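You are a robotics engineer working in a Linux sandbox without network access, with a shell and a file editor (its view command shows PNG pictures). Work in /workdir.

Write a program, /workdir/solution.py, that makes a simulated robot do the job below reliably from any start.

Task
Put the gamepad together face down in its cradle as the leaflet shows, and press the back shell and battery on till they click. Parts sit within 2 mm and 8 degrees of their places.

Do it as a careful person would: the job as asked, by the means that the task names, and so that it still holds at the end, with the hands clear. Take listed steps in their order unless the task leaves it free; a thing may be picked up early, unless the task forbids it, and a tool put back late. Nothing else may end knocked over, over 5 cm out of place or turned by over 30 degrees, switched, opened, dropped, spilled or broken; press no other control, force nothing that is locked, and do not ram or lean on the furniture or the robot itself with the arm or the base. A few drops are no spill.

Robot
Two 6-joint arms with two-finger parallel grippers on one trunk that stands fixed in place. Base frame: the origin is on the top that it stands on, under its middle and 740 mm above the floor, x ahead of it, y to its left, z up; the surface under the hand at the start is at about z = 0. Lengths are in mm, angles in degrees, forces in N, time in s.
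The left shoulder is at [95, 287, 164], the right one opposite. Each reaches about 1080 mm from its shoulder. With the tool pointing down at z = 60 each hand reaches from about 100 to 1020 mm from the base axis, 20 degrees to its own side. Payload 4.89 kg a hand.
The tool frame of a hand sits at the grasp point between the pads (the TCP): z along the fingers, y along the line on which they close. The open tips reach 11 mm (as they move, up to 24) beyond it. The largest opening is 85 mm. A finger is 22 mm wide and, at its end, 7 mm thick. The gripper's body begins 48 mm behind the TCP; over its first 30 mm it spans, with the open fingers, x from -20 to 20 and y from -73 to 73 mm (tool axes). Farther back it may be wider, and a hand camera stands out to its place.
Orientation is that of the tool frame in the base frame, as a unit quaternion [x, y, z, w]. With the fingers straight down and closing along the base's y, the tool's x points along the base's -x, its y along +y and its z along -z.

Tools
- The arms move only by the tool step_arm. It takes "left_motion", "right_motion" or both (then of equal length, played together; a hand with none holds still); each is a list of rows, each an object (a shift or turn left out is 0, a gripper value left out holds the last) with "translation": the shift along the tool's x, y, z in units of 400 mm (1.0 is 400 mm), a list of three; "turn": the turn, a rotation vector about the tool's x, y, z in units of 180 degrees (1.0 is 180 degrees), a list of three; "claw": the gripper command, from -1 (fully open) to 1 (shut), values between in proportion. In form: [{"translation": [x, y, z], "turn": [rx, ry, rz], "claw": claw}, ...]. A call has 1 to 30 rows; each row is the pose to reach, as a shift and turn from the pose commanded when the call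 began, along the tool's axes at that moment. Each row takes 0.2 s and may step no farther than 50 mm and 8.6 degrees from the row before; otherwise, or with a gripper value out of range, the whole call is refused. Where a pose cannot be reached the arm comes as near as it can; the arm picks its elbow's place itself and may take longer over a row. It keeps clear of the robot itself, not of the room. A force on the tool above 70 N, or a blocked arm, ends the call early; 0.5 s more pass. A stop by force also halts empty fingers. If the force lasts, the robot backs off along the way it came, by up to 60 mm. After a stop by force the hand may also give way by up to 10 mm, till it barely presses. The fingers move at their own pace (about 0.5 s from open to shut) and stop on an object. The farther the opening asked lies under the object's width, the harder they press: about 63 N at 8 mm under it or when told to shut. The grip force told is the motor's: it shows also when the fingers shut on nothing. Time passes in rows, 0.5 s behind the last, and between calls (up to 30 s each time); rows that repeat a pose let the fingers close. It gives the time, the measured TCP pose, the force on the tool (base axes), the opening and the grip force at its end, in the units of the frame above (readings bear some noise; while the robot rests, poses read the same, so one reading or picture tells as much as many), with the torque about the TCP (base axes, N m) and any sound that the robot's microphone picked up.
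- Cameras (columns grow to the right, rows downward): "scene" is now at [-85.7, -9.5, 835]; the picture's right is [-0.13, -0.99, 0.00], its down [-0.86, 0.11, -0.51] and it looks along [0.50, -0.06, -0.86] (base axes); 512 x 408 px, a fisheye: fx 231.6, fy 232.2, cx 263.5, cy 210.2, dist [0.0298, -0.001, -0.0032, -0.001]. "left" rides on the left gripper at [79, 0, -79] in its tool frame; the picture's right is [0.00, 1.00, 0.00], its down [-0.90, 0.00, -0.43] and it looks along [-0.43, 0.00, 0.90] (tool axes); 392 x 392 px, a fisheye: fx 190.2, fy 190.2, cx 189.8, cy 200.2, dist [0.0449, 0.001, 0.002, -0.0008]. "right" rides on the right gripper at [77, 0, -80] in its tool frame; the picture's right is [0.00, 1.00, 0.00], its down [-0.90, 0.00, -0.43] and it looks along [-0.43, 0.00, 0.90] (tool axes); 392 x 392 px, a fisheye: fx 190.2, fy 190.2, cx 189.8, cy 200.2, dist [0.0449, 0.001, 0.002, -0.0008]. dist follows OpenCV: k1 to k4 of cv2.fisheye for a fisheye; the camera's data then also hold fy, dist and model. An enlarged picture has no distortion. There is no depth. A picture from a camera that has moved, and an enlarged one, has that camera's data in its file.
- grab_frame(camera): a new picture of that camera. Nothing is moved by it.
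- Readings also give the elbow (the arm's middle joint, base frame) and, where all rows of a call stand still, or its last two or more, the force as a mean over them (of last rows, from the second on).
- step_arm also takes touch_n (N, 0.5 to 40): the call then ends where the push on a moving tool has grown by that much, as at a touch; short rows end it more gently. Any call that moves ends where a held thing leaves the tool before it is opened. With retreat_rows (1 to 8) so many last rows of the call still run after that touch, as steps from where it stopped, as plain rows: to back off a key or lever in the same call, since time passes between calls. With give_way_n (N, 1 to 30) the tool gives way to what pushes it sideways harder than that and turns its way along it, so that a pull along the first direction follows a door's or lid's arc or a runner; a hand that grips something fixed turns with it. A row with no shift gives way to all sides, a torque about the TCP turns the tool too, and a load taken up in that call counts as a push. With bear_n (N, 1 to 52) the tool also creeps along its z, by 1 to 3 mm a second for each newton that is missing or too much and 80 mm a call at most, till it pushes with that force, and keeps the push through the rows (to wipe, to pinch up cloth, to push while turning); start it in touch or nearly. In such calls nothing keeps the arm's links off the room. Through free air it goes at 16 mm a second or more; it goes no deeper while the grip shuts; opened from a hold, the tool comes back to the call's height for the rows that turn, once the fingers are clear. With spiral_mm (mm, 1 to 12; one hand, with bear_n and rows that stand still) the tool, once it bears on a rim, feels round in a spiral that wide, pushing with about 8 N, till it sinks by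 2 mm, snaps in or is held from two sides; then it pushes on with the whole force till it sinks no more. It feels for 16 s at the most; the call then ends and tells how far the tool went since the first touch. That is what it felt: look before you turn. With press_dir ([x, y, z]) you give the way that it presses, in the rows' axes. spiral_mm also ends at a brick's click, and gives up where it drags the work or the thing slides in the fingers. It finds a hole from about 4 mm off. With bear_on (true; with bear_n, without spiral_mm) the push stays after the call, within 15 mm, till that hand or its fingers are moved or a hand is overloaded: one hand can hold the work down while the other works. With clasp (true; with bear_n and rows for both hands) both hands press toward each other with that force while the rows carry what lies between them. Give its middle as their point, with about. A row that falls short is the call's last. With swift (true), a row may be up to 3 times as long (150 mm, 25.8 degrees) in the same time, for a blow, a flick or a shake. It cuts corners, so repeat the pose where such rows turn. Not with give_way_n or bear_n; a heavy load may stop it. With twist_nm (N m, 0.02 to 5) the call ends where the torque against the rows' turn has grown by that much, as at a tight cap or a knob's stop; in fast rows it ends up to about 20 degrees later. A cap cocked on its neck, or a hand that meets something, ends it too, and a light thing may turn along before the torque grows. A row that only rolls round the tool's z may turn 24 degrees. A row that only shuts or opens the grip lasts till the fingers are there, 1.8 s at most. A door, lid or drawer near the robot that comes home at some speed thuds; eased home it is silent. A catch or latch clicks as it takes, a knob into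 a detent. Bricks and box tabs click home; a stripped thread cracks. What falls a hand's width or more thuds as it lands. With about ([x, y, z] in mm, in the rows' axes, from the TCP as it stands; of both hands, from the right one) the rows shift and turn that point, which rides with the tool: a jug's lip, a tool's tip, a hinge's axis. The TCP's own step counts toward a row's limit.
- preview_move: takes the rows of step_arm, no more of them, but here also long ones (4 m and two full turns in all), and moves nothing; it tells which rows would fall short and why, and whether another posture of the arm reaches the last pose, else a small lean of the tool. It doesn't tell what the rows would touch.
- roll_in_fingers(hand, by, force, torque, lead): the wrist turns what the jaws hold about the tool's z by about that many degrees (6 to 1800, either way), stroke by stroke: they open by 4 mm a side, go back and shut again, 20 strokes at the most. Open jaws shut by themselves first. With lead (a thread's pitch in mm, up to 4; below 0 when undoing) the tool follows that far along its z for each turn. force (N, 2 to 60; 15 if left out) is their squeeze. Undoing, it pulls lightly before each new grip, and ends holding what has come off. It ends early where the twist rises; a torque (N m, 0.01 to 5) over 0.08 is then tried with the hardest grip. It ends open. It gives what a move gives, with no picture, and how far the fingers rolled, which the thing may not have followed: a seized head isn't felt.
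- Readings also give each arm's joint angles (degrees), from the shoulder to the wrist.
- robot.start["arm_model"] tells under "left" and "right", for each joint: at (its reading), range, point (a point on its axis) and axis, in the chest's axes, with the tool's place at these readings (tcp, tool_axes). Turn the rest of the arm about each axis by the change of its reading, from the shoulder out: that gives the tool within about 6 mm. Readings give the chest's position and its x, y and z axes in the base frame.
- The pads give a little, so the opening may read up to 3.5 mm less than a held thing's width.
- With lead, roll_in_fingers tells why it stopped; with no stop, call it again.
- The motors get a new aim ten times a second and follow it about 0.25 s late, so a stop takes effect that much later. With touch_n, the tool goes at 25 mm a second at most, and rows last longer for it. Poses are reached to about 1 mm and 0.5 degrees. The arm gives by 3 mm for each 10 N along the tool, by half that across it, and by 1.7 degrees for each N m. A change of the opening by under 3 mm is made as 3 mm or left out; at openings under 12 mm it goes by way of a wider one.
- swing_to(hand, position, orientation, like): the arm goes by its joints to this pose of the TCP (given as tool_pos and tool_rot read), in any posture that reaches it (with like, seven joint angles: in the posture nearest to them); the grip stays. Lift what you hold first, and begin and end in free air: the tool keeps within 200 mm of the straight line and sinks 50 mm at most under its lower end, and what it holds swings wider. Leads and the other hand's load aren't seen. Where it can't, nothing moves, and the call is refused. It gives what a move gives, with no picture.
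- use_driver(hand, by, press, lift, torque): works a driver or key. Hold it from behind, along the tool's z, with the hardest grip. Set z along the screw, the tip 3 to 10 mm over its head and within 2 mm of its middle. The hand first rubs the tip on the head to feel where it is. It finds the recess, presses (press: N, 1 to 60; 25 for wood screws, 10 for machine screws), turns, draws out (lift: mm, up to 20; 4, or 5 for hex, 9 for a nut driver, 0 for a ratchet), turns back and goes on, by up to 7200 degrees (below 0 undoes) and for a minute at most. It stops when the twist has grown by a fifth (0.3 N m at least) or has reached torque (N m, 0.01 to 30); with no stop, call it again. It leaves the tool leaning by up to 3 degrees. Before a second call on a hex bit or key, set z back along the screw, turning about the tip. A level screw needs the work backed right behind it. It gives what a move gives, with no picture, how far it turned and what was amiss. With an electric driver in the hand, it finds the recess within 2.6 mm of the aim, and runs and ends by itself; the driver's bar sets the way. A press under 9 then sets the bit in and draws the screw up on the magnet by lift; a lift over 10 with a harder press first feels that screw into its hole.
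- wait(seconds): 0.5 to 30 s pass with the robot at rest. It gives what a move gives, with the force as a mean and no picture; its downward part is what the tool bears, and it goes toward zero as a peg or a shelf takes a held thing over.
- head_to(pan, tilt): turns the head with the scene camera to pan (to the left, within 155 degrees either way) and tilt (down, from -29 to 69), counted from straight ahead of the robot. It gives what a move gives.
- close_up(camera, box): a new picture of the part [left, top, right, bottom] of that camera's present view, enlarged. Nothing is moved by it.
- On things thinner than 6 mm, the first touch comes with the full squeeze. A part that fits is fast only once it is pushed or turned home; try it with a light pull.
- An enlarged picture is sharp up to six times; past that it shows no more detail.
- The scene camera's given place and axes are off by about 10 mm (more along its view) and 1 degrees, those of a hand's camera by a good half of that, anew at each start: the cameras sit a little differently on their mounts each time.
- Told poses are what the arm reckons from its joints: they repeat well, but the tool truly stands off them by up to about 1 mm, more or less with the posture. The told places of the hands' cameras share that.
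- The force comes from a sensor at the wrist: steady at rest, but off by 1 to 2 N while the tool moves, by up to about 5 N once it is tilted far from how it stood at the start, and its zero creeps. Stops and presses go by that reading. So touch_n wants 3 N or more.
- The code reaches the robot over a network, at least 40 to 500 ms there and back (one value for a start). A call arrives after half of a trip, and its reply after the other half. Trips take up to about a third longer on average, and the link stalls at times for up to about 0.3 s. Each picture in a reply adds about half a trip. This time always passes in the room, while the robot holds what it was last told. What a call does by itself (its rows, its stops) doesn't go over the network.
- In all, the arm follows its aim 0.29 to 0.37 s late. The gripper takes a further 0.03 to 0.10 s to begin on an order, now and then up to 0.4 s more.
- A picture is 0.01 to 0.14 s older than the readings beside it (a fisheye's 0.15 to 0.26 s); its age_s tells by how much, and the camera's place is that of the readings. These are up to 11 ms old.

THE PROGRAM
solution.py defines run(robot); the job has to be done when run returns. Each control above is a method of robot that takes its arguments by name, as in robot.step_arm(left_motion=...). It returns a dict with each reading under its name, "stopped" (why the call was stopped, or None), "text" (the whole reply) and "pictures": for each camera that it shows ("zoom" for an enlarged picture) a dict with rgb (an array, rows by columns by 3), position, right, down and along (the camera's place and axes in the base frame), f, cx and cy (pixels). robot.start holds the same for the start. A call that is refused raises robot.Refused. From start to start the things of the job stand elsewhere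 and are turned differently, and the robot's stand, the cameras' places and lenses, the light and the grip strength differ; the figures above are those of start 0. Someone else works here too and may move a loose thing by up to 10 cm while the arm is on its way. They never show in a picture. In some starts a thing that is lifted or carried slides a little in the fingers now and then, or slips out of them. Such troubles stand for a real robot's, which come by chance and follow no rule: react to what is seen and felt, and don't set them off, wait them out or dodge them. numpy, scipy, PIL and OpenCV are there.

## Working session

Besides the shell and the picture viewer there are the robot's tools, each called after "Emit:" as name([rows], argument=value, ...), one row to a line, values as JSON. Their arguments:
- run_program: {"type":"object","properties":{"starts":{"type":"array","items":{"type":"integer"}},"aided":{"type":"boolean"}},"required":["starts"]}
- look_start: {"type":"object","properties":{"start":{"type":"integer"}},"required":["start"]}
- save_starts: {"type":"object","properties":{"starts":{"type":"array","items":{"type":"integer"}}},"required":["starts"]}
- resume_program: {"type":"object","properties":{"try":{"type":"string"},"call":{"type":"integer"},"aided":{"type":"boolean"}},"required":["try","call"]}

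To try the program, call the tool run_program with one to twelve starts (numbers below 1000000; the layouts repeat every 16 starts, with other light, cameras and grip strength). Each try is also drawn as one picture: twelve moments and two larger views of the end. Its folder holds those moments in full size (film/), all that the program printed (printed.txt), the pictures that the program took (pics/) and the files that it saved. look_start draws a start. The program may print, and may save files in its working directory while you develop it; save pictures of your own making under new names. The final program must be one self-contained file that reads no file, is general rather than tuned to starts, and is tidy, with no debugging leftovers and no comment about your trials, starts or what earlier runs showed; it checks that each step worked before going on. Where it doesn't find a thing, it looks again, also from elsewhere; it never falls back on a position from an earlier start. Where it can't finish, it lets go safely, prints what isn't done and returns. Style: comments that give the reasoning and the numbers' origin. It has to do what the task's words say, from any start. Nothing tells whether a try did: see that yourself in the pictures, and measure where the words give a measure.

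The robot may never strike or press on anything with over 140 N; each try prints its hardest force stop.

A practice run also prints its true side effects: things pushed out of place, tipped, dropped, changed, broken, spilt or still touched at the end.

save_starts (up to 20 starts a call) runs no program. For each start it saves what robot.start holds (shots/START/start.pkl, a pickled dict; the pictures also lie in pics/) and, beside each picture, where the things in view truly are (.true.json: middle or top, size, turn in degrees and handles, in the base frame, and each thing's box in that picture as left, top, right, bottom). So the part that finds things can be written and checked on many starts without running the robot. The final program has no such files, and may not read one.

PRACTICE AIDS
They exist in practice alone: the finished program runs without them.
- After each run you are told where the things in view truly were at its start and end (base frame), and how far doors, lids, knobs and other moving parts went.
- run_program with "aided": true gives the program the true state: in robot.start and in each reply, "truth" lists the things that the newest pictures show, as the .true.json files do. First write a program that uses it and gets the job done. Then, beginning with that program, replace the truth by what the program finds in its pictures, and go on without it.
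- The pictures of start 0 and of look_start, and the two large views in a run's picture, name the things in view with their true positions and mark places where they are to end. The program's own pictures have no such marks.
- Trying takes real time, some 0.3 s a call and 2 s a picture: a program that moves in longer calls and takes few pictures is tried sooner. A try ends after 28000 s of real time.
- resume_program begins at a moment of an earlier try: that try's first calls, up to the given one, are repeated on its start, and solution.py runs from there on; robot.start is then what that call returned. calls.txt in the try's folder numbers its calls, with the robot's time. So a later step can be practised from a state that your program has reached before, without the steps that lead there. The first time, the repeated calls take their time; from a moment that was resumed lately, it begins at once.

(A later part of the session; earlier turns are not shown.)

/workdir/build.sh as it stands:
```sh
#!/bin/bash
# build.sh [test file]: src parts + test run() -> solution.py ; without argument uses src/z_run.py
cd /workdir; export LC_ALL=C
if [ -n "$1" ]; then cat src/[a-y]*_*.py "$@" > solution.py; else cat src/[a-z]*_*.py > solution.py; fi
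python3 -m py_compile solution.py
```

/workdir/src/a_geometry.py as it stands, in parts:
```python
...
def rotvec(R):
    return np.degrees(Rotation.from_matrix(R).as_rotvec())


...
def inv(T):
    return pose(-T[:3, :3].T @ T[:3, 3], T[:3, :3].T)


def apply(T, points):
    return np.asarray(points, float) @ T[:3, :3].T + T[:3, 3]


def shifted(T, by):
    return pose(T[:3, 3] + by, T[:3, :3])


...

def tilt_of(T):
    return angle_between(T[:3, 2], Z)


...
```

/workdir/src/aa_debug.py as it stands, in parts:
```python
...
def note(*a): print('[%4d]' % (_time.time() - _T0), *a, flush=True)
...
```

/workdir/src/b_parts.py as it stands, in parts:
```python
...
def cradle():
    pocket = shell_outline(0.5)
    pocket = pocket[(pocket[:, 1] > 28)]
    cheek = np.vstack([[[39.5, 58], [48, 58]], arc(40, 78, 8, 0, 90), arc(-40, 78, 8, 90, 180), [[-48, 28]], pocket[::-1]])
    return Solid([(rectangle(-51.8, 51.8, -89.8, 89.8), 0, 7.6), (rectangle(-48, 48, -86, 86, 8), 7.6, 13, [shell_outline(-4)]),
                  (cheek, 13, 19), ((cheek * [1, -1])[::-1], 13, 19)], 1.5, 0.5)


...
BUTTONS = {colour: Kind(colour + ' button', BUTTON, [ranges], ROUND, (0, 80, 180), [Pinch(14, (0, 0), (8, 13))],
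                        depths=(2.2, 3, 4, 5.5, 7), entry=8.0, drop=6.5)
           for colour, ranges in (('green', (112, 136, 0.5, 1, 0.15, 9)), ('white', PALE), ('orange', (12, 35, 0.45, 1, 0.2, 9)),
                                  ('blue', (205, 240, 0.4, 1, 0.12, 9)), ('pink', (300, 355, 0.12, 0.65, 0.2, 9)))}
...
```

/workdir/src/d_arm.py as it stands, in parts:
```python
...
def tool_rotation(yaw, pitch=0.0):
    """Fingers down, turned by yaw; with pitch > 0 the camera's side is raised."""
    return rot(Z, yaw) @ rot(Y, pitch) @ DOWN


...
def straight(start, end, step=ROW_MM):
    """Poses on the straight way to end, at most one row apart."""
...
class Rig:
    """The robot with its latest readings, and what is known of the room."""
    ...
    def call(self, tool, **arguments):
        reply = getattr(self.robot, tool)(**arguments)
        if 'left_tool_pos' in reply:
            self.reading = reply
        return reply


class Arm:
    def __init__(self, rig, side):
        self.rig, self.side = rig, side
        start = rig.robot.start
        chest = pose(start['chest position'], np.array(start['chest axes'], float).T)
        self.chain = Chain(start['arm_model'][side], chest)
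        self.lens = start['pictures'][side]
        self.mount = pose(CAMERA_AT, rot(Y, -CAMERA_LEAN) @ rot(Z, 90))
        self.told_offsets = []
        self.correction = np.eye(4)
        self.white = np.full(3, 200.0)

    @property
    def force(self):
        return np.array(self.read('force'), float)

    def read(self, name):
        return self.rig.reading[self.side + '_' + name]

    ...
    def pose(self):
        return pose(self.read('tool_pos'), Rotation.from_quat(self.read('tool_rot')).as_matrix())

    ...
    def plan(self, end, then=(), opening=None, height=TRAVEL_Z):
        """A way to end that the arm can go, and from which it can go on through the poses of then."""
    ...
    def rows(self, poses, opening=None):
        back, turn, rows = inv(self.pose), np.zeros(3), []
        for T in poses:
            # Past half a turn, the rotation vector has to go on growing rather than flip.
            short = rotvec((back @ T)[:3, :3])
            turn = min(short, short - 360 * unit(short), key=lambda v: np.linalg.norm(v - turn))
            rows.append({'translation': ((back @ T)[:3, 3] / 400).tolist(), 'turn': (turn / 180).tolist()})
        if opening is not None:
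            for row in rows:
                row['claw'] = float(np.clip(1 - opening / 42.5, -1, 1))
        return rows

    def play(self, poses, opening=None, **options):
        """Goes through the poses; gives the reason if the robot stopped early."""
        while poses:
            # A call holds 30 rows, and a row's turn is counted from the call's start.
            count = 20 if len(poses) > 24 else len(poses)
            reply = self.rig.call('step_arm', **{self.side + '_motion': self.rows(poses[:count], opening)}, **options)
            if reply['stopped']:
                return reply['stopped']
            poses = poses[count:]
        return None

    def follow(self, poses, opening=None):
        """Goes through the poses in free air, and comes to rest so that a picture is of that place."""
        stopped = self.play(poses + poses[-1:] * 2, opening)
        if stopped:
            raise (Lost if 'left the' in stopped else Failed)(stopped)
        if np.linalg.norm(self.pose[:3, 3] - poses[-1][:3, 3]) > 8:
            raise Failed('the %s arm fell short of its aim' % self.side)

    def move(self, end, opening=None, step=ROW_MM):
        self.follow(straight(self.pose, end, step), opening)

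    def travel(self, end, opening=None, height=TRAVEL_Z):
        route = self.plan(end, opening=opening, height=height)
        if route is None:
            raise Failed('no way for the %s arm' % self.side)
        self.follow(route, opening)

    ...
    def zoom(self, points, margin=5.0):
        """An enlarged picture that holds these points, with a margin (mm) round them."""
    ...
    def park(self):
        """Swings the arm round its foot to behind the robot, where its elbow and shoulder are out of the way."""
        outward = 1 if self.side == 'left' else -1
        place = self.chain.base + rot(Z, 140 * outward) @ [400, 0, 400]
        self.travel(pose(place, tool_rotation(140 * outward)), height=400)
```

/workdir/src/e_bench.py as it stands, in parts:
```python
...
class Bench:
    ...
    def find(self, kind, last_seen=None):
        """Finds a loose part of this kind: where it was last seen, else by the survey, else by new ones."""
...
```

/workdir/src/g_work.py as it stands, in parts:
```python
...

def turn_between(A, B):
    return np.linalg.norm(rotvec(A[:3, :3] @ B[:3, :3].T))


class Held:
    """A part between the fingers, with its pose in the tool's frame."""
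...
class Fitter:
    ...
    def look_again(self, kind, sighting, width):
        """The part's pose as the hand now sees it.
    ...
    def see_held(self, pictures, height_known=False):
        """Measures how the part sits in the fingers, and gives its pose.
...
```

Emit:
run_program(starts=[1])

```text
start 1: the program ran to its end; ended at 129 s after 143 calls; force stops 0; side effects: none; picture: runs/020_start1/film.png
truly, at the start (base frame, mm): gamepad face shell middle [390.0, 95.0, 26.0], turned -90.0 degrees; cross key middle [297.0, 201.0, 11.0], turned -65.0 degrees; pink gamepad button middle [268.0, 155.0, 16.0], turned -30.0 degrees; menu key strip middle [180.0, 106.0, 5.0], turned -100.0 degrees; shoulder key middle [350.0, 203.0, 5.0], turned -147.0 degrees; small vibration motor middle [177.0, -166.0, 9.0], turned 79.0 degrees; rubber contact pad middle [228.0, -245.0, 21.0], turned -90.0 degrees; rubber contact pad middle [228.0, -310.0, 21.0], turned -90.0 degrees; gamepad circuit board middle [300.0, -310.0, 23.0], turned -90.0 degrees; gamepad back shell middle [407.0, -300.0, 19.0], turned -91.0 degrees; clip-on battery middle [356.0, -120.0, 17.0], turned -34.0 degrees; gamepad leaflet middle [575.0, -163.0, 133.0], turned -92.0 degrees; fuses case middle [667.0, 242.0, 32.0], turned -92.0 degrees; gamepad kit board middle [320.0, -110.0, 10.0], turned -90.0 degrees; hinges case middle [657.0, -615.0, 32.0], turned -95.0 degrees; springs case middle [660.0, 410.0, 32.0], turned -87.0 degrees
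truly, at the end (base frame, mm): gamepad face shell middle [390.0, 95.0, 26.0], turned -90.0 degrees; cross key middle [297.0, 201.0, 11.0], turned -65.0 degrees; orange gamepad button middle [134.0, -105.0, 6.0], turned -6.0 degrees; green gamepad button middle [99.0, -73.0, 6.0], turned 156.0 degrees; pink gamepad button middle [268.0, 155.0, 16.0], turned -30.0 degrees; blue gamepad button middle [206.0, 178.0, 16.0], turned 63.0 degrees; white gamepad button middle [49.0, 108.0, 6.0], turned -17.0 degrees; menu key strip middle [180.0, 106.0, 5.0], turned -100.0 degrees; shoulder key middle [82.0, 195.0, 5.0], turned -26.0 degrees; shoulder key middle [350.0, 203.0, 5.0], turned -147.0 degrees; small vibration motor middle [123.0, 85.0, 9.0], turned 58.0 degrees; small vibration motor middle [177.0, -166.0, 9.0], turned 79.0 degrees; rubber contact pad middle [228.0, -245.0, 21.0], turned -90.0 degrees; rubber contact pad middle [228.0, -310.0, 21.0], turned -90.0 degrees; gamepad circuit board middle [300.0, -310.0, 23.0], turned -90.0 degrees; gamepad back shell middle [407.0, -300.0, 19.0], turned -91.0 degrees
02 -0.    0.02] read [  5.7   1.4 -11.9]
swing 0.9 seen [  5.57   1.35 -12.13] rot [-0.01 -0.    0.02] read [  5.7   1.4 -11.8]
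swing 1.2 seen [  5.56   1.33 -12.11] rot [-0.01 -0.    0.02] read [  5.7   1.4 -11.8]
swing 1.5 seen [  5.56   1.33 -12.12] rot [-0.01 -0.    0.02] read [  5.7   1.4 -11.8]
swing 1.8 seen [  5.51   2.41 -12.2 ] rot [-0.03 -0.01  0.02] read [  5.5   2.5 -12.3]
swing 2.1 seen [  5.49   2.4  -12.11] rot [-0.02 -0.01  0.01] read [  5.5   2.5 -12.2]
hold seen [  5.48   2.41 -12.13] rot [-0.02 -0.01  0.01] read [  5.5   2.5 -12.3]
y+.3 seen [  5.49   2.39 -12.12] rot [-0.02 -0.01  0.01] read [  5.5   2.5 -12.3]
y+.3 seen [  6.05   3.13 -12.32] rot [-0.01  0.01  0.01] read [  6.2   3.2 -12.4]
y+.3 seen [  6.06   3.12 -12.32] rot [-0.01  0.01  0.01] read [  6.2   3.2 -12.4]
y+.3 seen [  6.06   3.14 -12.32] rot [-0.01  0.01  0.01] read [  6.2   3.2 -12.4]
every row is in reach
yaw50 seen [0. 0. 0.] rot [0. 0. 0.] read [0. 0. 0.]
step [1. 0. 0.] seen [ 0.97  0.18 -0.07] rot [ 0.    0.02 -0.  ] read [1.1 0.3 0. ]
step [1. 0. 0.] seen [ 2.17 -0.63  0.03] rot [ 0.01  0.01 -0.03] read [ 2.1 -0.5 -0.2]
step [1. 0. 0.] seen [ 3.15 -0.4  -0.05] rot [-0.01  0.01 -0.03] read [ 3.1 -0.4 -0.1]
step [1. 0. 0.] seen [ 4.13 -0.21 -0.04] rot [-0.02  0.02 -0.03] read [4.3 0.  0. ]
step [1. 0. 0.] seen [ 5.14  0.04 -0.08] rot [-0.01  0.02 -0.02] read [ 5.1  0.1 -0.1]
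step [0. 1. 0.] seen [ 4.94  1.06 -0.08] rot [-0.    0.03 -0.01] read [5.  0.9 0. ]
step [0. 1. 0.] seen [ 4.75  2.06 -0.17] rot [-0.01  0.02 -0.03] read [ 4.6  2.2 -0.2]
step [0. 1. 0.] seen [ 5.37  2.87 -0.21] rot [-0.    0.   -0.02] read [ 5.5  3.  -0.1]
step [0. 1. 0.] seen [ 5.24  3.82 -0.28] rot [ 0.    0.02 -0.03] read [ 5.1  3.9 -0.4]
step [0. 1. 0.] seen [ 5.06  4.87 -0.35] rot [-0.03  0.02 -0.01] read [ 5.1  4.8 -0.3]
turn [1. 0. 0.] seen [ 5.07  4.78 -0.3 ] rot [ 0.48  0.09 -0.03] read [ 5.2  4.7 -0.3]
turn [1. 0. 0.] seen [ 5.08  4.64 -0.26] rot [ 0.97  0.19 -0.01] read [ 5.2  4.6 -0.3]
turn [1. 0. 0.] seen [ 5.13  4.58 -0.23] rot [ 1.47  0.29 -0.02] read [ 5.2  4.6 -0.3]
turn [0. 1. 0.] seen [ 5.23  4.62 -0.34] rot [ 1.37  0.78 -0.04] read [ 5.3  4.6 -0.4]
turn [0. 1. 0.] seen [ 5.32  4.64 -0.32] rot [ 1.29  1.27 -0.03] read [ 5.4  4.6 -0.4]
turn [0. 1. 0.] seen [ 5.31  4.65 -0.29] rot [ 1.29  1.27 -0.02] read [ 5.4  4.6 -0.4]
turn [0. 0. 1.] seen [5.3  4.46 0.32] rot [1.55 1.75 0.38] read [5.4 4.4 0.2]
turn [0. 0. 1.] seen [5.29 4.54 0.24] rot [1.51 1.76 0.86] read [5.3 4.5 0.1]
```

```bash
cd /workdir; cat runs/020_start1/printed.txt | cut -c1-200
```

```text
start seen [0. 0. 0.] rot [0. 0. 0.] read [0. 0. 0.]
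{'touch_n': 5} seen [-0.02  0.    0.02] rot [-0.01  0.    0.01] read [0. 0. 0.]
{'touch_n': 5} seen [0.86 0.18 0.08] rot [-0.03  0.02  0.01] read [0.9 0.2 0. ]
{'touch_n': 5} seen [0.84 0.18 0.07] rot [-0.02  0.02  0.01] read [0.9 0.2 0. ]
{'touch_n': 5} seen [0.85 0.17 0.07] rot [-0.02  0.02  0.01] read [0.9 0.2 0. ]
{'touch_n': 5} seen [0.85 0.18 0.08] rot [-0.02  0.02  0.01] read [0.9 0.2 0. ]
{'touch_n': 5} seen [ 1.83  0.38 -0.07] rot [-0.02 -0.02  0.  ] read [1.9 0.4 0. ]
{'give_way_n': 5} seen [ 1.82  0.39 -0.03] rot [-0.02 -0.02  0.  ] read [1.9 0.4 0. ]
{'give_way_n': 5} seen [ 1.82  0.39 -0.03] rot [-0.02 -0.02  0.  ] read [1.9 0.4 0. ]
{'give_way_n': 5} seen [ 2.94  0.52 -0.17] rot [-0.03  0.01  0.01] read [ 3.1  0.5 -0.1]
{'give_way_n': 5} seen [ 2.92  0.53 -0.16] rot [-0.03  0.01  0.01] read [ 3.   0.5 -0.1]
{'give_way_n': 5} seen [ 2.92  0.53 -0.15] rot [-0.03  0.01  0.01] read [ 3.   0.5 -0.1]
{'give_way_n': 5} seen [ 3.9   0.68 -0.23] rot [-0.02  0.01 -0.  ] read [4.  0.7 0. ]
{'swift': True} seen [ 3.86  0.68 -0.21] rot [-0.02  0.01 -0.  ] read [3.9 0.6 0. ]
{'swift': True} seen [ 3.87  0.68 -0.2 ] rot [-0.02  0.01 -0.  ] read [3.9 0.7 0. ]
{'swift': True} seen [ 3.86  0.69 -0.2 ] rot [-0.02  0.01 -0.  ] read [3.9 0.7 0. ]
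{'swift': True} seen [ 4.69  0.1  -0.2 ] rot [-0.03 -0.02 -0.01] read [ 5.   0.2 -0.2]
{'swift': True} seen [ 4.72  0.09 -0.21] rot [-0.03 -0.02 -0.01] read [ 5.   0.2 -0.2]
{'swift': True} seen [ 5.73  0.3  -0.27] rot [-0.03 -0.01  0.01] read [5.7 0.4 0. ]
down3 seen [ 5.74  0.19 -3.21] rot [-0.01  0.01 -0.02] read [ 5.7  0.3 -3. ]
down3 seen [ 5.71  0.29 -6.2 ] rot [-0.02  0.    0.02] read [ 5.7  0.4 -5.9]
down3 seen [ 5.69  0.39 -9.24] rot [-0.02  0.    0.01] read [ 5.6  0.4 -9. ]
down3 seen [  5.78   0.34 -12.15] rot [-0.01 -0.01  0.01] read [  5.9   0.4 -11.9]
swing 0.0 seen [  5.79   0.36 -12.09] rot [-0.   -0.01  0.02] read [  5.9   0.4 -11.9]
t: 81.9
left_tool_pos: [-246.6, 678.0, 400.8]
left_tool_rot: [0.939, -0.345, -0.004, 0.001]
left_force: [0.2, 1.4, 0.1]
left_ft_torque: [-0.18, 0.03, 0.0]
left_grip_width: 85.1
left_grip_force: 0.0
left_joint angles: [-159.4, -15.0, 0.0, 95.1, 80.6, 90.1, -19.7]
left_elbow: [165.9, 388.1, 574.0]
right_tool_pos: [301.0, -69.8, 73.4]
right_tool_rot: [0.001, 1.0, -0.001, 0.001]
right_force: [0.0, -0.3, 1.0]
right_ft_torque: [0.05, -0.02, 0.02]
right_grip_width: 20.3
right_grip_force: 0.1
right_joint angles: [37.1, 3.0, 0.0, 131.2, 134.2, 90.1, 37.3]
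right_elbow: [73.0, -400.9, 587.8]
chest position: [-0.0, 0.1, 163.9]
chest axes: [[1.0, 0.0, 0.0], [0.0, 1.0, 0.0], [0.0, 0.0, 1.0]]
head pan, tilt: [10.6, 68.8]
swing 0.3 seen [  5.8    0.33 -12.11] rot [-0.01 -0.01  0.01] read [  5.9   0.4 -11.9]
swing 0.6 seen [  5.56   1.33 -12.18] rot [-0.02 -0.    0.02] read [  5.7   1.4 -11.9]
swing 0.9 seen [  5.57   1.35 -12.13] rot [-0.01 -0.    0.02] read [  5.7   1.4 -11.8]
swing 1.2 seen [  5.56   1.33 -12.11] rot [-0.01 -0.    0.02] read [  5.7   1.4 -11.8]
swing 1.5 seen [  5.56   1.33 -12.12] rot [-0.01 -0.    0.02] read [  5.7   1.4 -11.8]
swing 1.8 seen [  5.51   2.41 -12.2 ] rot [-0.03 -0.01  0.02] read [  5.5   2.5 -12.3]
swing 2.1 seen [  5.49   2.4  -12.11] rot [-0.02 -0.01  0.01] read [  5.5   2.5 -12.2]
hold seen [  5.48   2.41 -12.13] rot [-0.02 -0.01  0.01] read [  5.5   2.5 -12.3]
y+.3 seen [  5.49   2.39 -12.12] rot [-0.02 -0.01  0.01] read [  5.5   2.5 -12.3]
y+.3 seen [  6.05   3.13 -12.32] rot [-0.01  0.01  0.01] read [  6.2   3.2 -12.4]
y+.3 seen [  6.06   3.12 -12.32] rot [-0.01  0.01  0.01] read [  6.2   3.2 -12.4]
y+.3 seen [  6.06   3.14 -12.32] rot [-0.01  0.01  0.01] read [  6.2   3.2 -12.4]
every row is in reach
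yaw50 seen [0. 0. 0.] rot [0. 0. 0.] read [0. 0. 0.]
step [1. 0. 0.] seen [ 0.97  0.18 -0.07] rot [ 0.    0.02 -0.  ] read [1.1 0.3 0. ]
step [1. 0. 0.] seen [ 2.17 -0.63  0.03] rot [ 0.01  0.01 -0.03] read [ 2.1 -0.5 -0.2]
step [1. 0. 0.] seen [ 3.15 -0.4  -0.05] rot [-0.01  0.01 -0.03] read [ 3.1 -0.4 -0.1]
step [1. 0. 0.] seen [ 4.13 -0.21 -0.04] rot [-0.02  0.02 -0.03] read [4.3 0.  0. ]
step [1. 0. 0.] seen [ 5.14  0.04 -0.08] rot [-0.01  0.02 -0.02] read [ 5.1  0.1 -0.1]
step [0. 1. 0.] seen [ 4.94  1.06 -0.08] rot [-0.    0.03 -0.01] read [5.  0.9 0. ]
step [0. 1. 0.] seen [ 4.75  2.06 -0.17] rot [-0.01  0.02 -0.03] read [ 4.6  2.2 -0.2]
step [0. 1. 0.] seen [ 5.37  2.87 -0.21] rot [-0.    0.   -0.02] read [ 5.5  3.  -0.1]
step [0. 1. 0.] seen [ 5.24  3.82 -0.28] rot [ 0.    0.02 -0.03] read [ 5.1  3.9 -0.4]
step [0. 1. 0.] seen [ 5.06  4.87 -0.35] rot [-0.03  0.02 -0.01] read [ 5.1  4.8 -0.3]
turn [1. 0. 0.] seen [ 5.07  4.78 -0.3 ] rot [ 0.48  0.09 -0.03] read [ 5.2  4.7 -0.3]
turn [1. 0. 0.] seen [ 5.08  4.64 -0.26] rot [ 0.97  0.19 -0.01] read [ 5.2  4.6 -0.3]
turn [1. 0. 0.] seen [ 5.13  4.58 -0.23] rot [ 1.47  0.29 -0.02] read [ 5.2  4.6 -0.3]
turn [0. 1. 0.] seen [ 5.23  4.62 -0.34] rot [ 1.37  0.78 -0.04] read [ 5.3  4.6 -0.4]
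turn [0. 1. 0.] seen [ 5.32  4.64 -0.32] rot [ 1.29  1.27 -0.03] read [ 5.4  4.6 -0.4]
turn [0. 1. 0.] seen [ 5.31  4.65 -0.29] rot [ 1.29  1.27 -0.02] read [ 5.4  4.6 -0.4]
turn [0. 0. 1.] seen [5.3  4.46 0.32] rot [1.55 1.75 0.38] read [5.4 4.4 0.2]
turn [0. 0. 1.] seen [5.29 4.54 0.24] rot [1.51 1.76 0.86] read [5.3 4.5 0.1]
```

```bash
cd /workdir
python3 - <<'E'
s=open('src/d_arm.py').read()
s=s.replace("""        self.white = np.full(3, 200.0)

    @property
    def force""","""        self.white = np.full(3, 200.0)
        self.aim = self.pose    # the commanded pose, from which a call's rows are counted

    @property
    def force""")
s=s.replace("back, turn, rows = inv(self.pose), np.zeros(3), []","back, turn, rows = inv(self.aim), np.zeros(3), []")
old=s[s.index("            reply = self.rig.call('step_arm'"):s.index("    def follow(self")]
new='''            stopped = self.rig.call('step_arm', **{self.side + '_motion': self.rows(poses[:count], opening)}, **options)['stopped']
            reached, aim = self.pose, poses[count - 1]
            if stopped and "row's line" in stopped:
                aim = min(np.linspace(self.aim, aim, 200), key=lambda T: distance(T, reached))
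            self.aim = aim if distance(aim, reached) < 2.5 and turn_between(aim, reached) < 1.5 else reached
            if stopped:
                return stopped
            poses = poses[count:]
        return None

    def anchor(self):
        """Makes the commanded pose the measured one, so that the next short moves end as near their aims as can be."""
        self.aim = self.pose
        self.rig.call('swing_to', hand=self.side, position=self.read('tool_pos'), orientation=self.read('tool_rot'),
                      like=self.read('joint angles'))

'''
s=s.replace(old,new)
s=s.replace("self.follow(straight(self.pose, end, step), opening)","self.follow(straight(self.aim, end, step), opening)")
open('src/d_arm.py','w').write(s)
s=open('src/g_work.py').read()
tb='''def turn_between(A, B):
    return np.linalg.norm(rotvec(A[:3, :3] @ B[:3, :3].T))


'''
s=s.replace(tb,'')
open('src/g_work.py','w').write(s)
s=open('src/a_geometry.py').read()
s=s.replace("def tilt_of(T):",'''def distance(A, B):
    return np.linalg.norm(A[:3, 3] - B[:3, 3])


'''+tb+"def tilt_of(T):")
open('src/a_geometry.py','w').write(s)
E
cat > t_x.py <<'E'

def run(robot):
    np.set_printoptions(suppress=True,precision=2)
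    rig=Rig(robot); rig.left.park(); f=Fitter(rig); arm=rig.right; b=f.bench; f.shunned=[]
    for col in ('green','orange','pink'):
        kind=BUTTONS[col]
        s=b.find(kind)
        if tilt_of(s.T)>10: continue
        top=apply(s.T,[0,0,13])
        yaw=next(y for y in (90,60,120,30,0,150) if arm.plan(pose(top+60*Z,tool_rotation(y)),[pose(top+20*Z,tool_rotation(y))],21,85))
        R=tool_rotation(yaw)
        arm.travel(pose(top+61*Z,R),21,85)
        T=f.look_again(kind,s,14); top=apply(T,[0,0,13])
        t0=rig.reading['t']; arm.anchor(); note('anchor took',rig.reading['t']-t0,(arm.pose-arm.aim)[:3,3])
        arm.move(pose(top+(24.6+4)*Z,R),0); note('over',(arm.pose-arm.aim)[:3,3],arm.opening); f0=arm.force
        st=arm.play(straight(arm.aim,pose(top+20*Z,R),.8),touch_n=3)
        note(col,'vision bottom %.2f'%T[2,3],'touch-vision %.2f'%(arm.pose[2,3]-24.6-top[2]),arm.force-f0,(arm.pose-arm.aim)[:3,3])
        arm.move(shifted(arm.aim,8*Z)); arm.move(pose(top+61*Z,R),21)
        for depth,sq in ((4.5,3),(3.5,3),(2.5,3),(2.5,5),(1.5,4)):
            s.T=T; T=f.look_again(kind,s,14); top=apply(T,[0,0,13])
            arm.anchor()
            arm.move(pose(top+(24.84-depth)*Z,R),21,10)
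            real=top[2]-arm.pose[2,3]+24.84
            arm.play([arm.aim]*2,14-sq); a=(arm.opening,arm.read('grip_force'),arm.force)
            here=arm.aim
            try:
                arm.move(shifted(here,20*Z),None,5)
                note('depth %.2f sq %d'%(real,sq),a,'lifted',arm.opening,arm.read('grip_force'))
                f.held=Held(kind,inv(here)@T,14); f.see_held([arm.zoom(apply(arm.pose@f.held.T,kind.solid.corners),10)])
                arm.move(shifted(here,.5*Z),None,4)
            except Failed as e: note('depth %.2f sq %d'%(real,sq),a,e)
            arm.play([arm.aim]*2,21); arm.move(pose(top+61*Z,R),21,10)
E
./build.sh t_x.py
```

```text
(no output)
```

Emit:
run_program(starts=[0])

```text
start 0: the program ran to its end; ended at 363 s after 334 calls; force stops 0; side effects: none; picture: runs/021_start0/film.png
truly, at the start (base frame, mm): gamepad face shell middle [390.0, 195.0, 26.0], turned -90.0 degrees; cross key middle [113.0, -76.0, 6.0], turned -121.0 degrees; orange gamepad button middle [143.0, 59.0, 6.0], turned -53.0 degrees; blue gamepad button middle [137.0, 135.0, 6.0], turned 45.0 degrees; menu key strip middle [275.0, 256.0, 16.0], turned 61.0 degrees; shoulder key middle [216.0, 168.0, 15.0], turned 82.0 degrees; shoulder key middle [350.0, 310.0, 6.0], turned -176.0 degrees; small vibration motor middle [258.0, 160.0, 19.0], turned 19.0 degrees; small vibration motor middle [159.0, 98.0, 9.0], turned -62.0 degrees; rubber contact pad middle [228.0, -145.0, 21.0], turned -90.0 degrees; rubber contact pad middle [228.0, -210.0, 21.0], turned -90.0 degrees; gamepad circuit board middle [300.0, -210.0, 23.0], turned -90.0 degrees; gamepad back shell middle [395.0, -210.0, 19.0], turned -90.0 degrees; clip-on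 battery middle [431.0, -19.0, 17.0], turned -115.0 degrees; gamepad leaflet middle [587.0, -78.0, 133.0], turned -89.0 degrees; fuses case middle [667.0, 342.0, 32.0], turned -92.0 degrees
truly, at the end (base frame, mm): gamepad face shell middle [390.0, 195.0, 26.0], turned -90.0 degrees; cross key middle [113.0, -76.0, 6.0], turned -121.0 degrees; orange gamepad button middle [144.0, 59.0, 6.0], turned -53.0 degrees; green gamepad button middle [108.0, 172.0, 6.0], turned -124.0 degrees; pink gamepad button middle [58.0, 127.0, 6.0], turned 168.0 degrees; blue gamepad button middle [137.0, 135.0, 6.0], turned 45.0 degrees; white gamepad button middle [68.0, 77.0, 6.0], turned 161.0 degrees; menu key strip middle [275.0, 256.0, 16.0], turned 61.0 degrees; shoulder key middle [216.0, 168.0, 15.0], turned 82.0 degrees; shoulder key middle [350.0, 310.0, 6.0], turned -176.0 degrees; small vibration motor middle [258.0, 160.0, 19.0], turned 19.0 degrees; small vibration motor middle [159.0, 98.0, 9.0], turned -62.0 degrees; rubber contact pad middle [228.0, -145.0, 21.0], turned -90.0 degrees; rubber contact pad middle [228.0, -210.0, 21.0], turned -90.0 degrees; gamepad back shell middle [395.0, -210.0, 19.0], turned -90.0 degrees; clip-on battery middle [431.0, -19.0, 17.0], turned -115.0 degrees
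0.53 last 0.56/0.91
[ 161] depth 4.12 sq 3 (13.6, 18.1, array([-0.8, -0.3,  2.8])) lifted 13.6 17.8
[ 161] held [-0.2   0.37  0.07] [ 0.  -0.4  0. ] support 0.54
[ 169] again 2 [-0.16  1.16 -2.04] turn 0.8 tilt 0.8 support 0.50 last 0.50/0.90
[ 174] depth 3.28 sq 3 (14.1, 16.0, array([-0.4,  0.1,  0.2])) lifted 14.1 15.5
[ 174] held [-0.44 -0.04 -0.1 ] [-0.1 -0.6 -0. ] support 0.56
[ 181] again 2 [-0.56 -0.63  0.95] turn 0.5 tilt 0.4 support 0.60 last 0.58/0.95
[ 185] depth 2.13 sq 3 (13.2, 16.8, array([-0.1, -0.1,  0.2])) lifted 13.2 16.4
[ 186] held [-0.03  0.35  0.04] [-0.1 -0.7  0. ] support 0.55
[ 192] again 2 [-0.29 -0.63  0.83] turn 0.1 tilt 0.0 support 0.56 last 0.58/0.94
[ 196] depth 2.36 sq 5 (7.3, 0.0, array([-0.5,  0.4,  1.9])) lifted 8.4 0.1
[ 197] held [ 1.96 -1.58  8.31] [ -0.5 -29.9  -0.2] support 0.64
[ 203] again 2 [1.66 0.89 0.27] turn 0.2 tilt 0.2 support 0.59 last 0.57/0.92
[ 206] depth 1.72 sq 4 (10.3, 0.1, array([-0.3, -0.4,  0.2])) lifted 10.3 0.0
[ 207] held [ 2.06 -0.45  8.57] [ -0.2 -29.4  -0.1] support 0.59
[ 220] examine pink button [ 59. 125.   6.] -> [59.34, 125.97, 1.3] y10.3 t0.0 support 0.48 inside 0.95 score 0.86
[ 225] again 2 [-0.23  0.14 -0.1 ] turn 0.8 tilt 0.8 support 0.58 last 0.58/0.89
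[ 226] anchor took 1.0 [0. 0. 0.]
[ 227] over [-0.11  0.09 -0.2 ] 0.0
[ 229] pink vision bottom 1.20 touch-vision -1.60 [0.2 0.3 0.1] [-0.11  0.39  0.02]
[ 233] again 2 [-0.02 -0.24  0.15] turn 0.4 tilt 0.3 support 0.59 last 0.58/0.89
[ 237] depth 4.20 sq 3 (13.6, 17.8, array([-0.2, -0.2,  0.2])) lifted 13.6 17.7
[ 238] held [0.09 0.28 0.1 ] [-0.1 -0.4 -0. ] support 0.54
[ 245] again 2 [-0.44  0.2  -0.39] turn 0.5 tilt 0.4 support 0.56 last 0.57/0.90
[ 249] depth 3.70 sq 3 (13.6, 18.2, array([-0.2, -0.2,  0.2])) lifted 13.6 17.7
[ 249] held [-1.38  0.32  0.53] [-0.1 -0.4  0. ] support 0.55
[ 256] again 2 [-0.1   1.13 -0.49] turn 0.2 tilt 0.1 support 0.58 last 0.58/0.89
[ 260] depth 2.81 sq 3 (10.8, 0.6, array([-0.2, -0.7,  3.4])) lifted 10.8 0.1
[ 260] held [1.96 0.25 7.52] [  0.1 -30.5   0.1] support 0.59
[ 266] again 2 [0.04 0.36 0.47] turn 0.4 tilt 0.2 support 0.55 last 0.57/0.89
[ 270] depth 2.78 sq 5 (9.9, 0.2, array([ 0. , -0.6,  2.5])) lifted 9.9 0.0
[ 271] held [2.01 0.36 8.12] [  0.  -29.7  -0.1] support 0.59
[ 276] again 2 [-0.77  0.1   0.65] turn 0.8 tilt 0.8 support 0.57 last 0.58/0.90
[ 280] depth 1.24 sq 4 (9.9, 0.1, array([-0.2, -0.3, -0.2])) lifted 9.9 0.1
[ 280] held [ 2.31 -0.37  6.57] [ 0.1 29.7 -0. ] support 0.37
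```

```bash
cd /workdir; cat runs/021_start0/printed.txt | grep -v again| cut -c1-200
```

```text
[  63] examine green button [107. 173.   6.] -> [106.67, 171.52, 0.75] y11.3 t1.1 support 0.39 inside 0.95 score 0.77
[  71] anchor took 1.0 [-0.1  0.1  0. ]
[  72] over [-0.   -0.44  0.21] 0.0
[  74] green vision bottom 0.79 touch-vision -1.29 [-0.7  0.   0.7] [ 0.2  -0.24 -0.02]
[  84] depth 4.61 sq 3 (13.6, 18.1, array([-0.1, -0.5, -0.1])) lifted 13.6 18.2
[  84] held [-0.19  0.85  0.04] [-1.6  1.5 -0. ] support 0.53
[ 100] depth 3.32 sq 3 (10.8, 0.1, array([-0.2, -0.2,  4.2])) lifted 10.8 0.0
[ 100] held [2.41 0.14 6.44] [-0.1 24.9  0. ] support 0.36
[ 111] depth 2.21 sq 3 (10.8, 0.1, array([0.1, 0.2, 1.6])) lifted 10.8 0.1
[ 111] held [2.03 0.23 7.98] [ -0.1 -29.8  -0.1] support 0.55
[ 121] depth 2.24 sq 5 (7.9, 0.0, array([-0.7, -0.6,  2.6])) lifted 7.9 0.1
[ 122] held [2.44 0.44 5.65] [-0.1 26.8  0. ] support 0.45
[ 131] depth 1.47 sq 4 (9.9, 0.1, array([-0.2,  0.3,  0.9])) lifted 9.9 0.1
[ 131] held [2.41 0.46 5.72] [ 0.  25.8  0. ] support 0.40
[ 142] examine orange button [143.  58.   6.] -> [142.25, 58.65, 1.46] y13.5 t0.3 support 0.42 inside 0.89 score 0.78
[ 148] anchor took 1.0 [ 0.   0.1 -0.1]
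[ 149] over [-0.14 -0.09 -0.15] 0.0
[ 151] orange vision bottom 1.15 touch-vision -1.65 [0.4 0.2 0.6] [-0.14 -0.09  0.01]
[ 161] depth 4.12 sq 3 (13.6, 18.1, array([-0.8, -0.3,  2.8])) lifted 13.6 17.8
[ 161] held [-0.2   0.37  0.07] [ 0.  -0.4  0. ] support 0.54
[ 174] depth 3.28 sq 3 (14.1, 16.0, array([-0.4,  0.1,  0.2])) lifted 14.1 15.5
[ 174] held [-0.44 -0.04 -0.1 ] [-0.1 -0.6 -0. ] support 0.56
[ 185] depth 2.13 sq 3 (13.2, 16.8, array([-0.1, -0.1,  0.2])) lifted 13.2 16.4
[ 186] held [-0.03  0.35  0.04] [-0.1 -0.7  0. ] support 0.55
[ 196] depth 2.36 sq 5 (7.3, 0.0, array([-0.5,  0.4,  1.9])) lifted 8.4 0.1
[ 197] held [ 1.96 -1.58  8.31] [ -0.5 -29.9  -0.2] support 0.64
[ 206] depth 1.72 sq 4 (10.3, 0.1, array([-0.3, -0.4,  0.2])) lifted 10.3 0.0
[ 207] held [ 2.06 -0.45  8.57] [ -0.2 -29.4  -0.1] support 0.59
[ 220] examine pink button [ 59. 125.   6.] -> [59.34, 125.97, 1.3] y10.3 t0.0 support 0.48 inside 0.95 score 0.86
[ 226] anchor took 1.0 [0. 0. 0.]
[ 227] over [-0.11  0.09 -0.2 ] 0.0
[ 229] pink vision bottom 1.20 touch-vision -1.60 [0.2 0.3 0.1] [-0.11  0.39  0.02]
[ 237] depth 4.20 sq 3 (13.6, 17.8, array([-0.2, -0.2,  0.2])) lifted 13.6 17.7
[ 238] held [0.09 0.28 0.1 ] [-0.1 -0.4 -0. ] support 0.54
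[ 249] depth 3.70 sq 3 (13.6, 18.2, array([-0.2, -0.2,  0.2])) lifted 13.6 17.7
[ 249] held [-1.38  0.32  0.53] [-0.1 -0.4  0. ] support 0.55
[ 260] depth 2.81 sq 3 (10.8, 0.6, array([-0.2, -0.7,  3.4])) lifted 10.8 0.1
[ 260] held [1.96 0.25 7.52] [  0.1 -30.5   0.1] support 0.59
[ 270] depth 2.78 sq 5 (9.9, 0.2, array([ 0. , -0.6,  2.5])) lifted 9.9 0.0
[ 271] held [2.01 0.36 8.12] [  0.  -29.7  -0.1] support 0.59
[ 280] depth 1.24 sq 4 (9.9, 0.1, array([-0.2, -0.3, -0.2])) lifted 9.9 0.1
[ 280] held [ 2.31 -0.37  6.57] [ 0.1 29.7 -0. ] support 0.37
```

```bash
cd /workdir; cat > t_x.py <<'E'

def run(robot):
    np.set_printoptions(suppress=True,precision=2)
    rig=Rig(robot); rig.left.park(); f=Fitter(rig); arm=rig.right; b=f.bench; f.shunned=[]
    print('cradle z %.2f'%b.cradle[2,3], 'corr',arm.correction[:3,3])
    def touch(p,yaw,true):
        R=tool_rotation(yaw)
        try: arm.travel(pose((p[0],p[1],true+24.6+5),R),0,70)
        except Failed as e: print(p,yaw,'no'); return
        f0=arm.force
        st=arm.play(straight(arm.aim,shifted(arm.aim,-9*Z),.8),touch_n=3)
        df=(arm.force-f0)[2]
        print(np.round(p[:2]),yaw,'err %.2f'%(arm.pose[2,3]-24.6-true),'df %.1f'%df,flush=True)
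        arm.move(shifted(arm.aim,8*Z))
    for yaw in (0,0,90,180,-90): touch(apply(b.cradle,[10,0,0]),yaw,17.6)
    for x,y,yaw in ((-110,-270,90),(-110,280,0),(110,280,0),(110,-110,0),(-100,120,90),(-170,-60,90),(-170,60,0),(-260,150,90),(-250,-60,120),(-200,300,0),(0,330,90)):
        touch(apply(b.board,[x,y,0]),yaw,10 if abs(x)<130 and abs(y)<300 else 0)
E
./build.sh t_x.py
```

```text
(no output)
```

Emit:
run_program(starts=[0,1,4,6])

```text
start 0: the program ran to its end; ended at 135 s after 83 calls; force stops 1, the hardest at 70 N; side effects: none; picture: runs/022_start0/film.png
truly, at the start (base frame, mm): gamepad face shell middle [390.0, 195.0, 26.0], turned -90.0 degrees; cross key middle [113.0, -76.0, 6.0], turned -121.0 degrees; orange gamepad button middle [143.0, 59.0, 6.0], turned -53.0 degrees; blue gamepad button middle [137.0, 135.0, 6.0], turned 45.0 degrees; menu key strip middle [275.0, 256.0, 16.0], turned 61.0 degrees; shoulder key middle [216.0, 168.0, 15.0], turned 82.0 degrees; shoulder key middle [350.0, 310.0, 6.0], turned -176.0 degrees; small vibration motor middle [258.0, 160.0, 19.0], turned 19.0 degrees; small vibration motor middle [159.0, 98.0, 9.0], turned -62.0 degrees; rubber contact pad middle [228.0, -145.0, 21.0], turned -90.0 degrees; rubber contact pad middle [228.0, -210.0, 21.0], turned -90.0 degrees; gamepad circuit board middle [300.0, -210.0, 23.0], turned -90.0 degrees; gamepad back shell middle [395.0, -210.0, 19.0], turned -90.0 degrees; clip-on battery middle [431.0, -19.0, 17.0], turned -115.0 degrees; gamepad leaflet middle [587.0, -78.0, 133.0], turned -89.0 degrees; fuses case middle [667.0, 342.0, 32.0], turned -92.0 degrees
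truly, at the end (base frame, mm): gamepad face shell middle [408.0, 193.0, 26.0], turned -77.0 degrees; cross key middle [113.0, -76.0, 6.0], turned -121.0 degrees; menu key strip middle [275.0, 256.0, 16.0], turned 61.0 degrees; shoulder key middle [216.0, 168.0, 15.0], turned 82.0 degrees; shoulder key middle [350.0, 310.0, 6.0], turned -176.0 degrees; small vibration motor middle [217.0, 108.0, 19.0], turned 21.0 degrees; small vibration motor middle [159.0, 98.0, 9.0], turned -62.0 degrees; rubber contact pad middle [228.0, -145.0, 21.0], turned -90.0 degrees; gamepad circuit board middle [300.0, -210.0, 23.0], turned -90.0 degrees; gamepad back shell middle [395.0, -210.0, 19.0], turned -90.0 degrees; clip-on battery middle [431.0, -19.0, 17.0], turned -115.0 degrees; duster middle [299.0, 435.0, 23.0], its own corners [[287.0, 523.0, 25.0], [280.0, 437.0, 5.0], [260.0, 379.0, 10.0], [378.0, 436.0, 6.0]], 19% lying open; rag tub middle [290.0, 435.0, 20.0], turned -90.0 degrees; gamepad kit board middle [320.0, -10.0, 10.0], turned -90.0 degrees; gamepad cradle middle [255.0, -10.0, 20.0], turned -90.0 degrees; fuses case middle [667.0, 342.0, 32.0], turned -92.0 degrees
cradle z 10.62 corr [-0.41 -1.96 -2.51]
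[264. -10.] 0 err -0.10 df 0.9
[264. -10.] 0 err 0.10 df 0.5
[264. -10.] 90 err 0.10 df 1.0
[264. -10.] 180 err 0.10 df 0.2
[264. -10.] -90 err 0.00 df 0.0
[ 209.62 -280.15    0.  ] 90 no
[209. 270.] 0 err -0.20 df 0.5
[429. 270.] 0 err 9.80 df -6.0
[ 430. -120.] 0 err -0.40 df -0.3
[219.42 109.85   0.  ] 90 no
[150. -70.] 90 err -0.20 df 0.3
[149.  50.] 0 err 12.00 df -14.5
[ 59. 140.] 90 err 12.60 df -15.8
[ 69.51 -70.23   0.  ] 120 no
[119.33 289.8    0.  ] 0 no
[319. 320.] 90 err -0.10 df 0.4

start 1: the program ran to its end; ended at 159 s after 88 calls; force stops 0; side effects: none; picture: runs/022_start1/film.png
truly, at the start (base frame, mm): gamepad face shell middle [390.0, 95.0, 26.0], turned -90.0 degrees; cross key middle [297.0, 201.0, 11.0], turned -65.0 degrees; pink gamepad button middle [268.0, 155.0, 16.0], turned -30.0 degrees; menu key strip middle [180.0, 106.0, 5.0], turned -100.0 degrees; shoulder key middle [350.0, 203.0, 5.0], turned -147.0 degrees; small vibration motor middle [177.0, -166.0, 9.0], turned 79.0 degrees; rubber contact pad middle [228.0, -245.0, 21.0], turned -90.0 degrees; rubber contact pad middle [228.0, -310.0, 21.0], turned -90.0 degrees; gamepad circuit board middle [300.0, -310.0, 23.0], turned -90.0 degrees; gamepad back shell middle [407.0, -300.0, 19.0], turned -91.0 degrees; clip-on battery middle [356.0, -120.0, 17.0], turned -34.0 degrees; gamepad leaflet middle [575.0, -163.0, 133.0], turned -92.0 degrees; fuses case middle [667.0, 242.0, 32.0], turned -92.0 degrees; gamepad kit board middle [320.0, -110.0, 10.0], turned -90.0 degrees; hinges case middle [657.0, -615.0, 32.0], turned -95.0 degrees; springs case middle [660.0, 410.0, 32.0], turned -87.0 degrees
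truly, at the end (base frame, mm): gamepad face shell middle [397.0, 94.0, 26.0], turned -86.0 degrees; cross key middle [297.0, 201.0, 11.0], turned -65.0 degrees; pink gamepad button middle [268.0, 155.0, 16.0], turned -30.0 degrees; blue gamepad button middle [206.0, 178.0, 16.0], turned 63.0 degrees; menu key strip middle [180.0, 106.0, 5.0], turned -100.0 degrees; shoulder key middle [82.0, 195.0, 5.0], turned -26.0 degrees; shoulder key middle [350.0, 203.0, 5.0], turned -147.0 degrees; small vibration motor middle [123.0, 85.0, 9.0], turned 58.0 degrees; small vibration motor middle [177.0, -166.0, 9.0], turned 79.0 degrees; rubber contact pad middle [228.0, -245.0, 21.0], turned -90.0 degrees; rubber contact pad middle [228.0, -310.0, 21.0], turned -90.0 degrees; gamepad circuit board middle [300.0, -310.0, 23.0], turned -90.0 degrees; gamepad back shell middle [406.0, -301.0, 19.0], turned -91.0 degrees; clip-on battery middle [356.0, -120.0, 17.0], turned -34.0 degrees; duster middle [299.0, 335.0, 23.0], its own corners [[287.0, 423.0, 25.0], [280.0, 337.0, 5.0], [260.0, 279.0, 10.0], [378.0, 336.0, 6.0]], 19% lying open; rag tub middle [290.0, 335.0, 20.0], turned -90.0 degrees
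cradle z 10.60 corr [ 5.77  2.24 -8.4 ]
[ 265. -110.] 0 err -0.10 df 0.3
[ 265. -110.] 0 err -0.10 df 0.2
[ 265. -110.] 90 err 0.00 df 0.1
[ 265. -110.] 180 err 0.00 df 0.7
[ 265. -110.] -90 err -0.10 df 0.3
[ 209.93 -379.63    0.  ] 90 no
[210. 170.] 0 err 12.00 df -15.5
[430. 170.] 0 err 10.70 df -8.5
[ 430. -220.] 0 err 7.90 df -11.9
[220.  10.] 90 err -0.50 df 0.5
[ 150. -170.] 90 err -0.60 df 0.2
[150. -50.] 0 err -0.50 df 0.1
[59.79 40.32  0.  ] 90 no
[  70. -170.] 120 err 2.30 df 0.5
[120. 190.] 0 err -0.30 df 0.2
[320. 220.] 90 err -0.40 df 0.5

start 4: the program ran to its end; ended at 135 s after 84 calls; force stops 0; side effects: none; picture: runs/022_start4/film.png
truly, at the start (base frame, mm): gamepad face shell middle [390.0, 295.0, 26.0], turned -90.0 degrees; cross key middle [237.0, 223.0, 16.0], turned -122.0 degrees; orange gamepad button middle [140.0, 121.0, 6.0], turned 73.0 degrees; green gamepad button middle [233.0, 401.0, 7.0], turned 167.0 degrees; pink gamepad button middle [364.0, 404.0, 6.0], turned -15.0 degrees; blue gamepad button middle [132.0, 197.0, 6.0], turned -100.0 degrees; shoulder key middle [271.0, 352.0, 15.0], turned -90.0 degrees; small vibration motor middle [165.0, 315.0, 9.0], turned -92.0 degrees; small vibration motor middle [176.0, 275.0, 9.0], turned 83.0 degrees; rubber contact pad middle [228.0, -45.0, 21.0], turned -90.0 degrees; rubber contact pad middle [228.0, -110.0, 21.0], turned -90.0 degrees; gamepad circuit board middle [300.0, -110.0, 23.0], turned -90.0 degrees; gamepad back shell middle [395.0, -110.0, 19.0], turned -90.0 degrees; clip-on battery middle [422.0, 35.0, 17.0], turned 82.0 degrees; gamepad leaflet middle [614.0, 75.0, 133.0], turned -90.0 degrees; duster middle [299.0, 535.0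, 23.0], its own corners [[287.0, 623.0, 25.0], [280.0, 537.0, 5.0], [260.0, 479.0, 10.0], [378.0, 536.0, 6.0]], 19% lying open
truly, at the end (base frame, mm): gamepad face shell middle [407.0, 292.0, 26.0], turned -77.0 degrees; cross key middle [238.0, 224.0, 16.0], turned -122.0 degrees; orange gamepad button middle [140.0, 121.0, 6.0], turned 73.0 degrees; green gamepad button middle [233.0, 401.0, 7.0], turned 167.0 degrees; pink gamepad button middle [364.0, 404.0, 6.0], turned -15.0 degrees; blue gamepad button middle [132.0, 197.0, 6.0], turned -100.0 degrees; shoulder key middle [271.0, 352.0, 15.0], turned -90.0 degrees; small vibration motor middle [165.0, 315.0, 9.0], turned -92.0 degrees; small vibration motor middle [176.0, 275.0, 9.0], turned 83.0 degrees; rubber contact pad middle [228.0, -45.0, 21.0], turned -90.0 degrees; gamepad circuit board middle [300.0, -110.0, 23.0], turned -90.0 degrees; gamepad back shell middle [395.0, -110.0, 19.0], turned -90.0 degrees; clip-on battery middle [422.0, 35.0, 17.0], turned 82.0 degrees; duster middle [299.0, 535.0, 23.0], its own corners [[287.0, 623.0, 25.0], [280.0, 537.0, 5.0], [260.0, 479.0, 10.0], [378.0, 536.0, 6.0]], 19% lying open; rag tub middle [290.0, 535.0, 20.0], turned -90.0 degrees; gamepad kit board middle [320.0, 90.0, 10.0], turned -90.0 degrees
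cradle z 9.76 corr [ 4.94  1.9  -2.1 ]
[265.  89.] 0 err -0.60 df 1.4
[265.  89.] 0 err -0.70 df -0.2
[265.  89.] 90 err -0.60 df 1.2
[265.  89.] 180 err -0.70 df 0.7
[265.  89.] -90 err -0.70 df 0.9
[ 210.02 -180.69    0.  ] 90 no
[210.83 369.31   0.  ] 0 no
[431. 369.] 0 err 9.20 df -4.8
[430. -21.] 0 err -1.20 df -0.2
[221. 209.] 90 err 9.40 df -7.2
[150.  29.] 90 err -1.00 df 0.0
[151. 149.] 0 err -1.00 df 0.0
[ 61. 240.] 90 err -1.10 df 0.4
[70.33 29.52  0.  ] 120 no
[120.86 389.45   0.  ] 0 no
[321. 419.] 90 err -1.40 df 0.7

start 6: the program ran to its end; ended at 179 s after 85 calls; force stops 0; side effects: none; picture: runs/022_start6/film.png
truly, at the start (base frame, mm): gamepad face shell middle [432.0, 109.0, 23.0], turned -95.0 degrees; cross key middle [58.0, -110.0, 6.0], turned 174.0 degrees; orange gamepad button middle [190.0, 228.0, 6.0], turned 105.0 degrees; green gamepad button middle [352.0, 116.0, 16.0], turned -127.0 degrees; pink gamepad button middle [218.0, 128.0, 16.0], turned 88.0 degrees; white gamepad button middle [338.0, 184.0, 16.0], turned -170.0 degrees; menu key strip middle [295.0, 138.0, 16.0], turned 98.0 degrees; shoulder key middle [277.0, 205.0, 5.0], turned -166.0 degrees; small vibration motor middle [169.0, 153.0, 9.0], turned 139.0 degrees; small vibration motor middle [264.0, 154.0, 19.0], turned 110.0 degrees; rubber contact pad middle [228.0, -245.0, 21.0], turned -90.0 degrees; rubber contact pad middle [228.0, -310.0, 21.0], turned -90.0 degrees; gamepad circuit board middle [300.0, -310.0, 23.0], turned -90.0 degrees; gamepad back shell middle [395.0, -310.0, 19.0], turned -90.0 degrees; clip-on battery middle [442.0, -85.0, 17.0], turned -173.0 degrees; fuses case middle [667.0, 242.0, 32.0], turned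 -92.0 degrees
truly, at the end (base frame, mm): gamepad face shell middle [434.0, 109.0, 23.0], turned -95.0 degrees; cross key middle [58.0, -110.0, 6.0], turned 174.0 degrees; orange gamepad button middle [190.0, 228.0, 6.0], turned 105.0 degrees; green gamepad button middle [352.0, 116.0, 16.0], turned -127.0 degrees; pink gamepad button middle [218.0, 128.0, 16.0], turned 88.0 degrees; white gamepad button middle [338.0, 184.0, 16.0], turned -170.0 degrees; menu key strip middle [295.0, 138.0, 16.0], turned 98.0 degrees; shoulder key middle [277.0, 205.0, 5.0], turned -166.0 degrees; small vibration motor middle [169.0, 153.0, 9.0], turned 139.0 degrees; small vibration motor middle [264.0, 154.0, 19.0], turned 110.0 degrees; rubber contact pad middle [228.0, -245.0, 21.0], turned -90.0 degrees; gamepad circuit board middle [300.0, -310.0, 23.0], turned -90.0 degrees; gamepad back shell middle [395.0, -310.0, 19.0], turned -90.0 degrees; clip-on battery middle [442.0, -85.0, 17.0], turned -173.0 degrees; duster middle [299.0, 335.0, 23.0], its own corners [[287.0, 423.0, 25.0], [280.0, 337.0, 5.0], [260.0, 279.0, 10.0], [378.0, 336.0, 6.0]], 19% lying open; rag tub middle [290.0, 335.0, 20.0], turned -90.0 degrees
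cradle z 10.01 corr [ 5.54  1.35 -0.09]
[ 265. -110.] 0 err -0.20 df 0.2
[ 265. -110.] 0 err -0.10 df 0.6
[ 265. -110.] 90 err -0.10 df -0.2
[ 265. -110.] 180 err 0.00 df 1.0
[ 265. -110.] -90 err -0.10 df 0.6
[ 210.03 -380.11    0.  ] 90 no
[210. 170.] 0 err -0.50 df 0.8
[429.58 170.07   0.  ] 0 no
[ 430. -220.] 0 err -0.40 df -8.7
[220.  10.] 90 err -0.20 df 0.7
[ 150. -170.] 90 err -0.60 df -0.5
[150. -50.] 0 err -0.40 df 1.1
[59.69 39.77  0.  ] 90 no
[  70. -170.] 120 err -0.30 df 0.0
[120. 190.] 0 err -0.40 df 0.7
[320. 220.] 90 err -0.30 df 0.2
```

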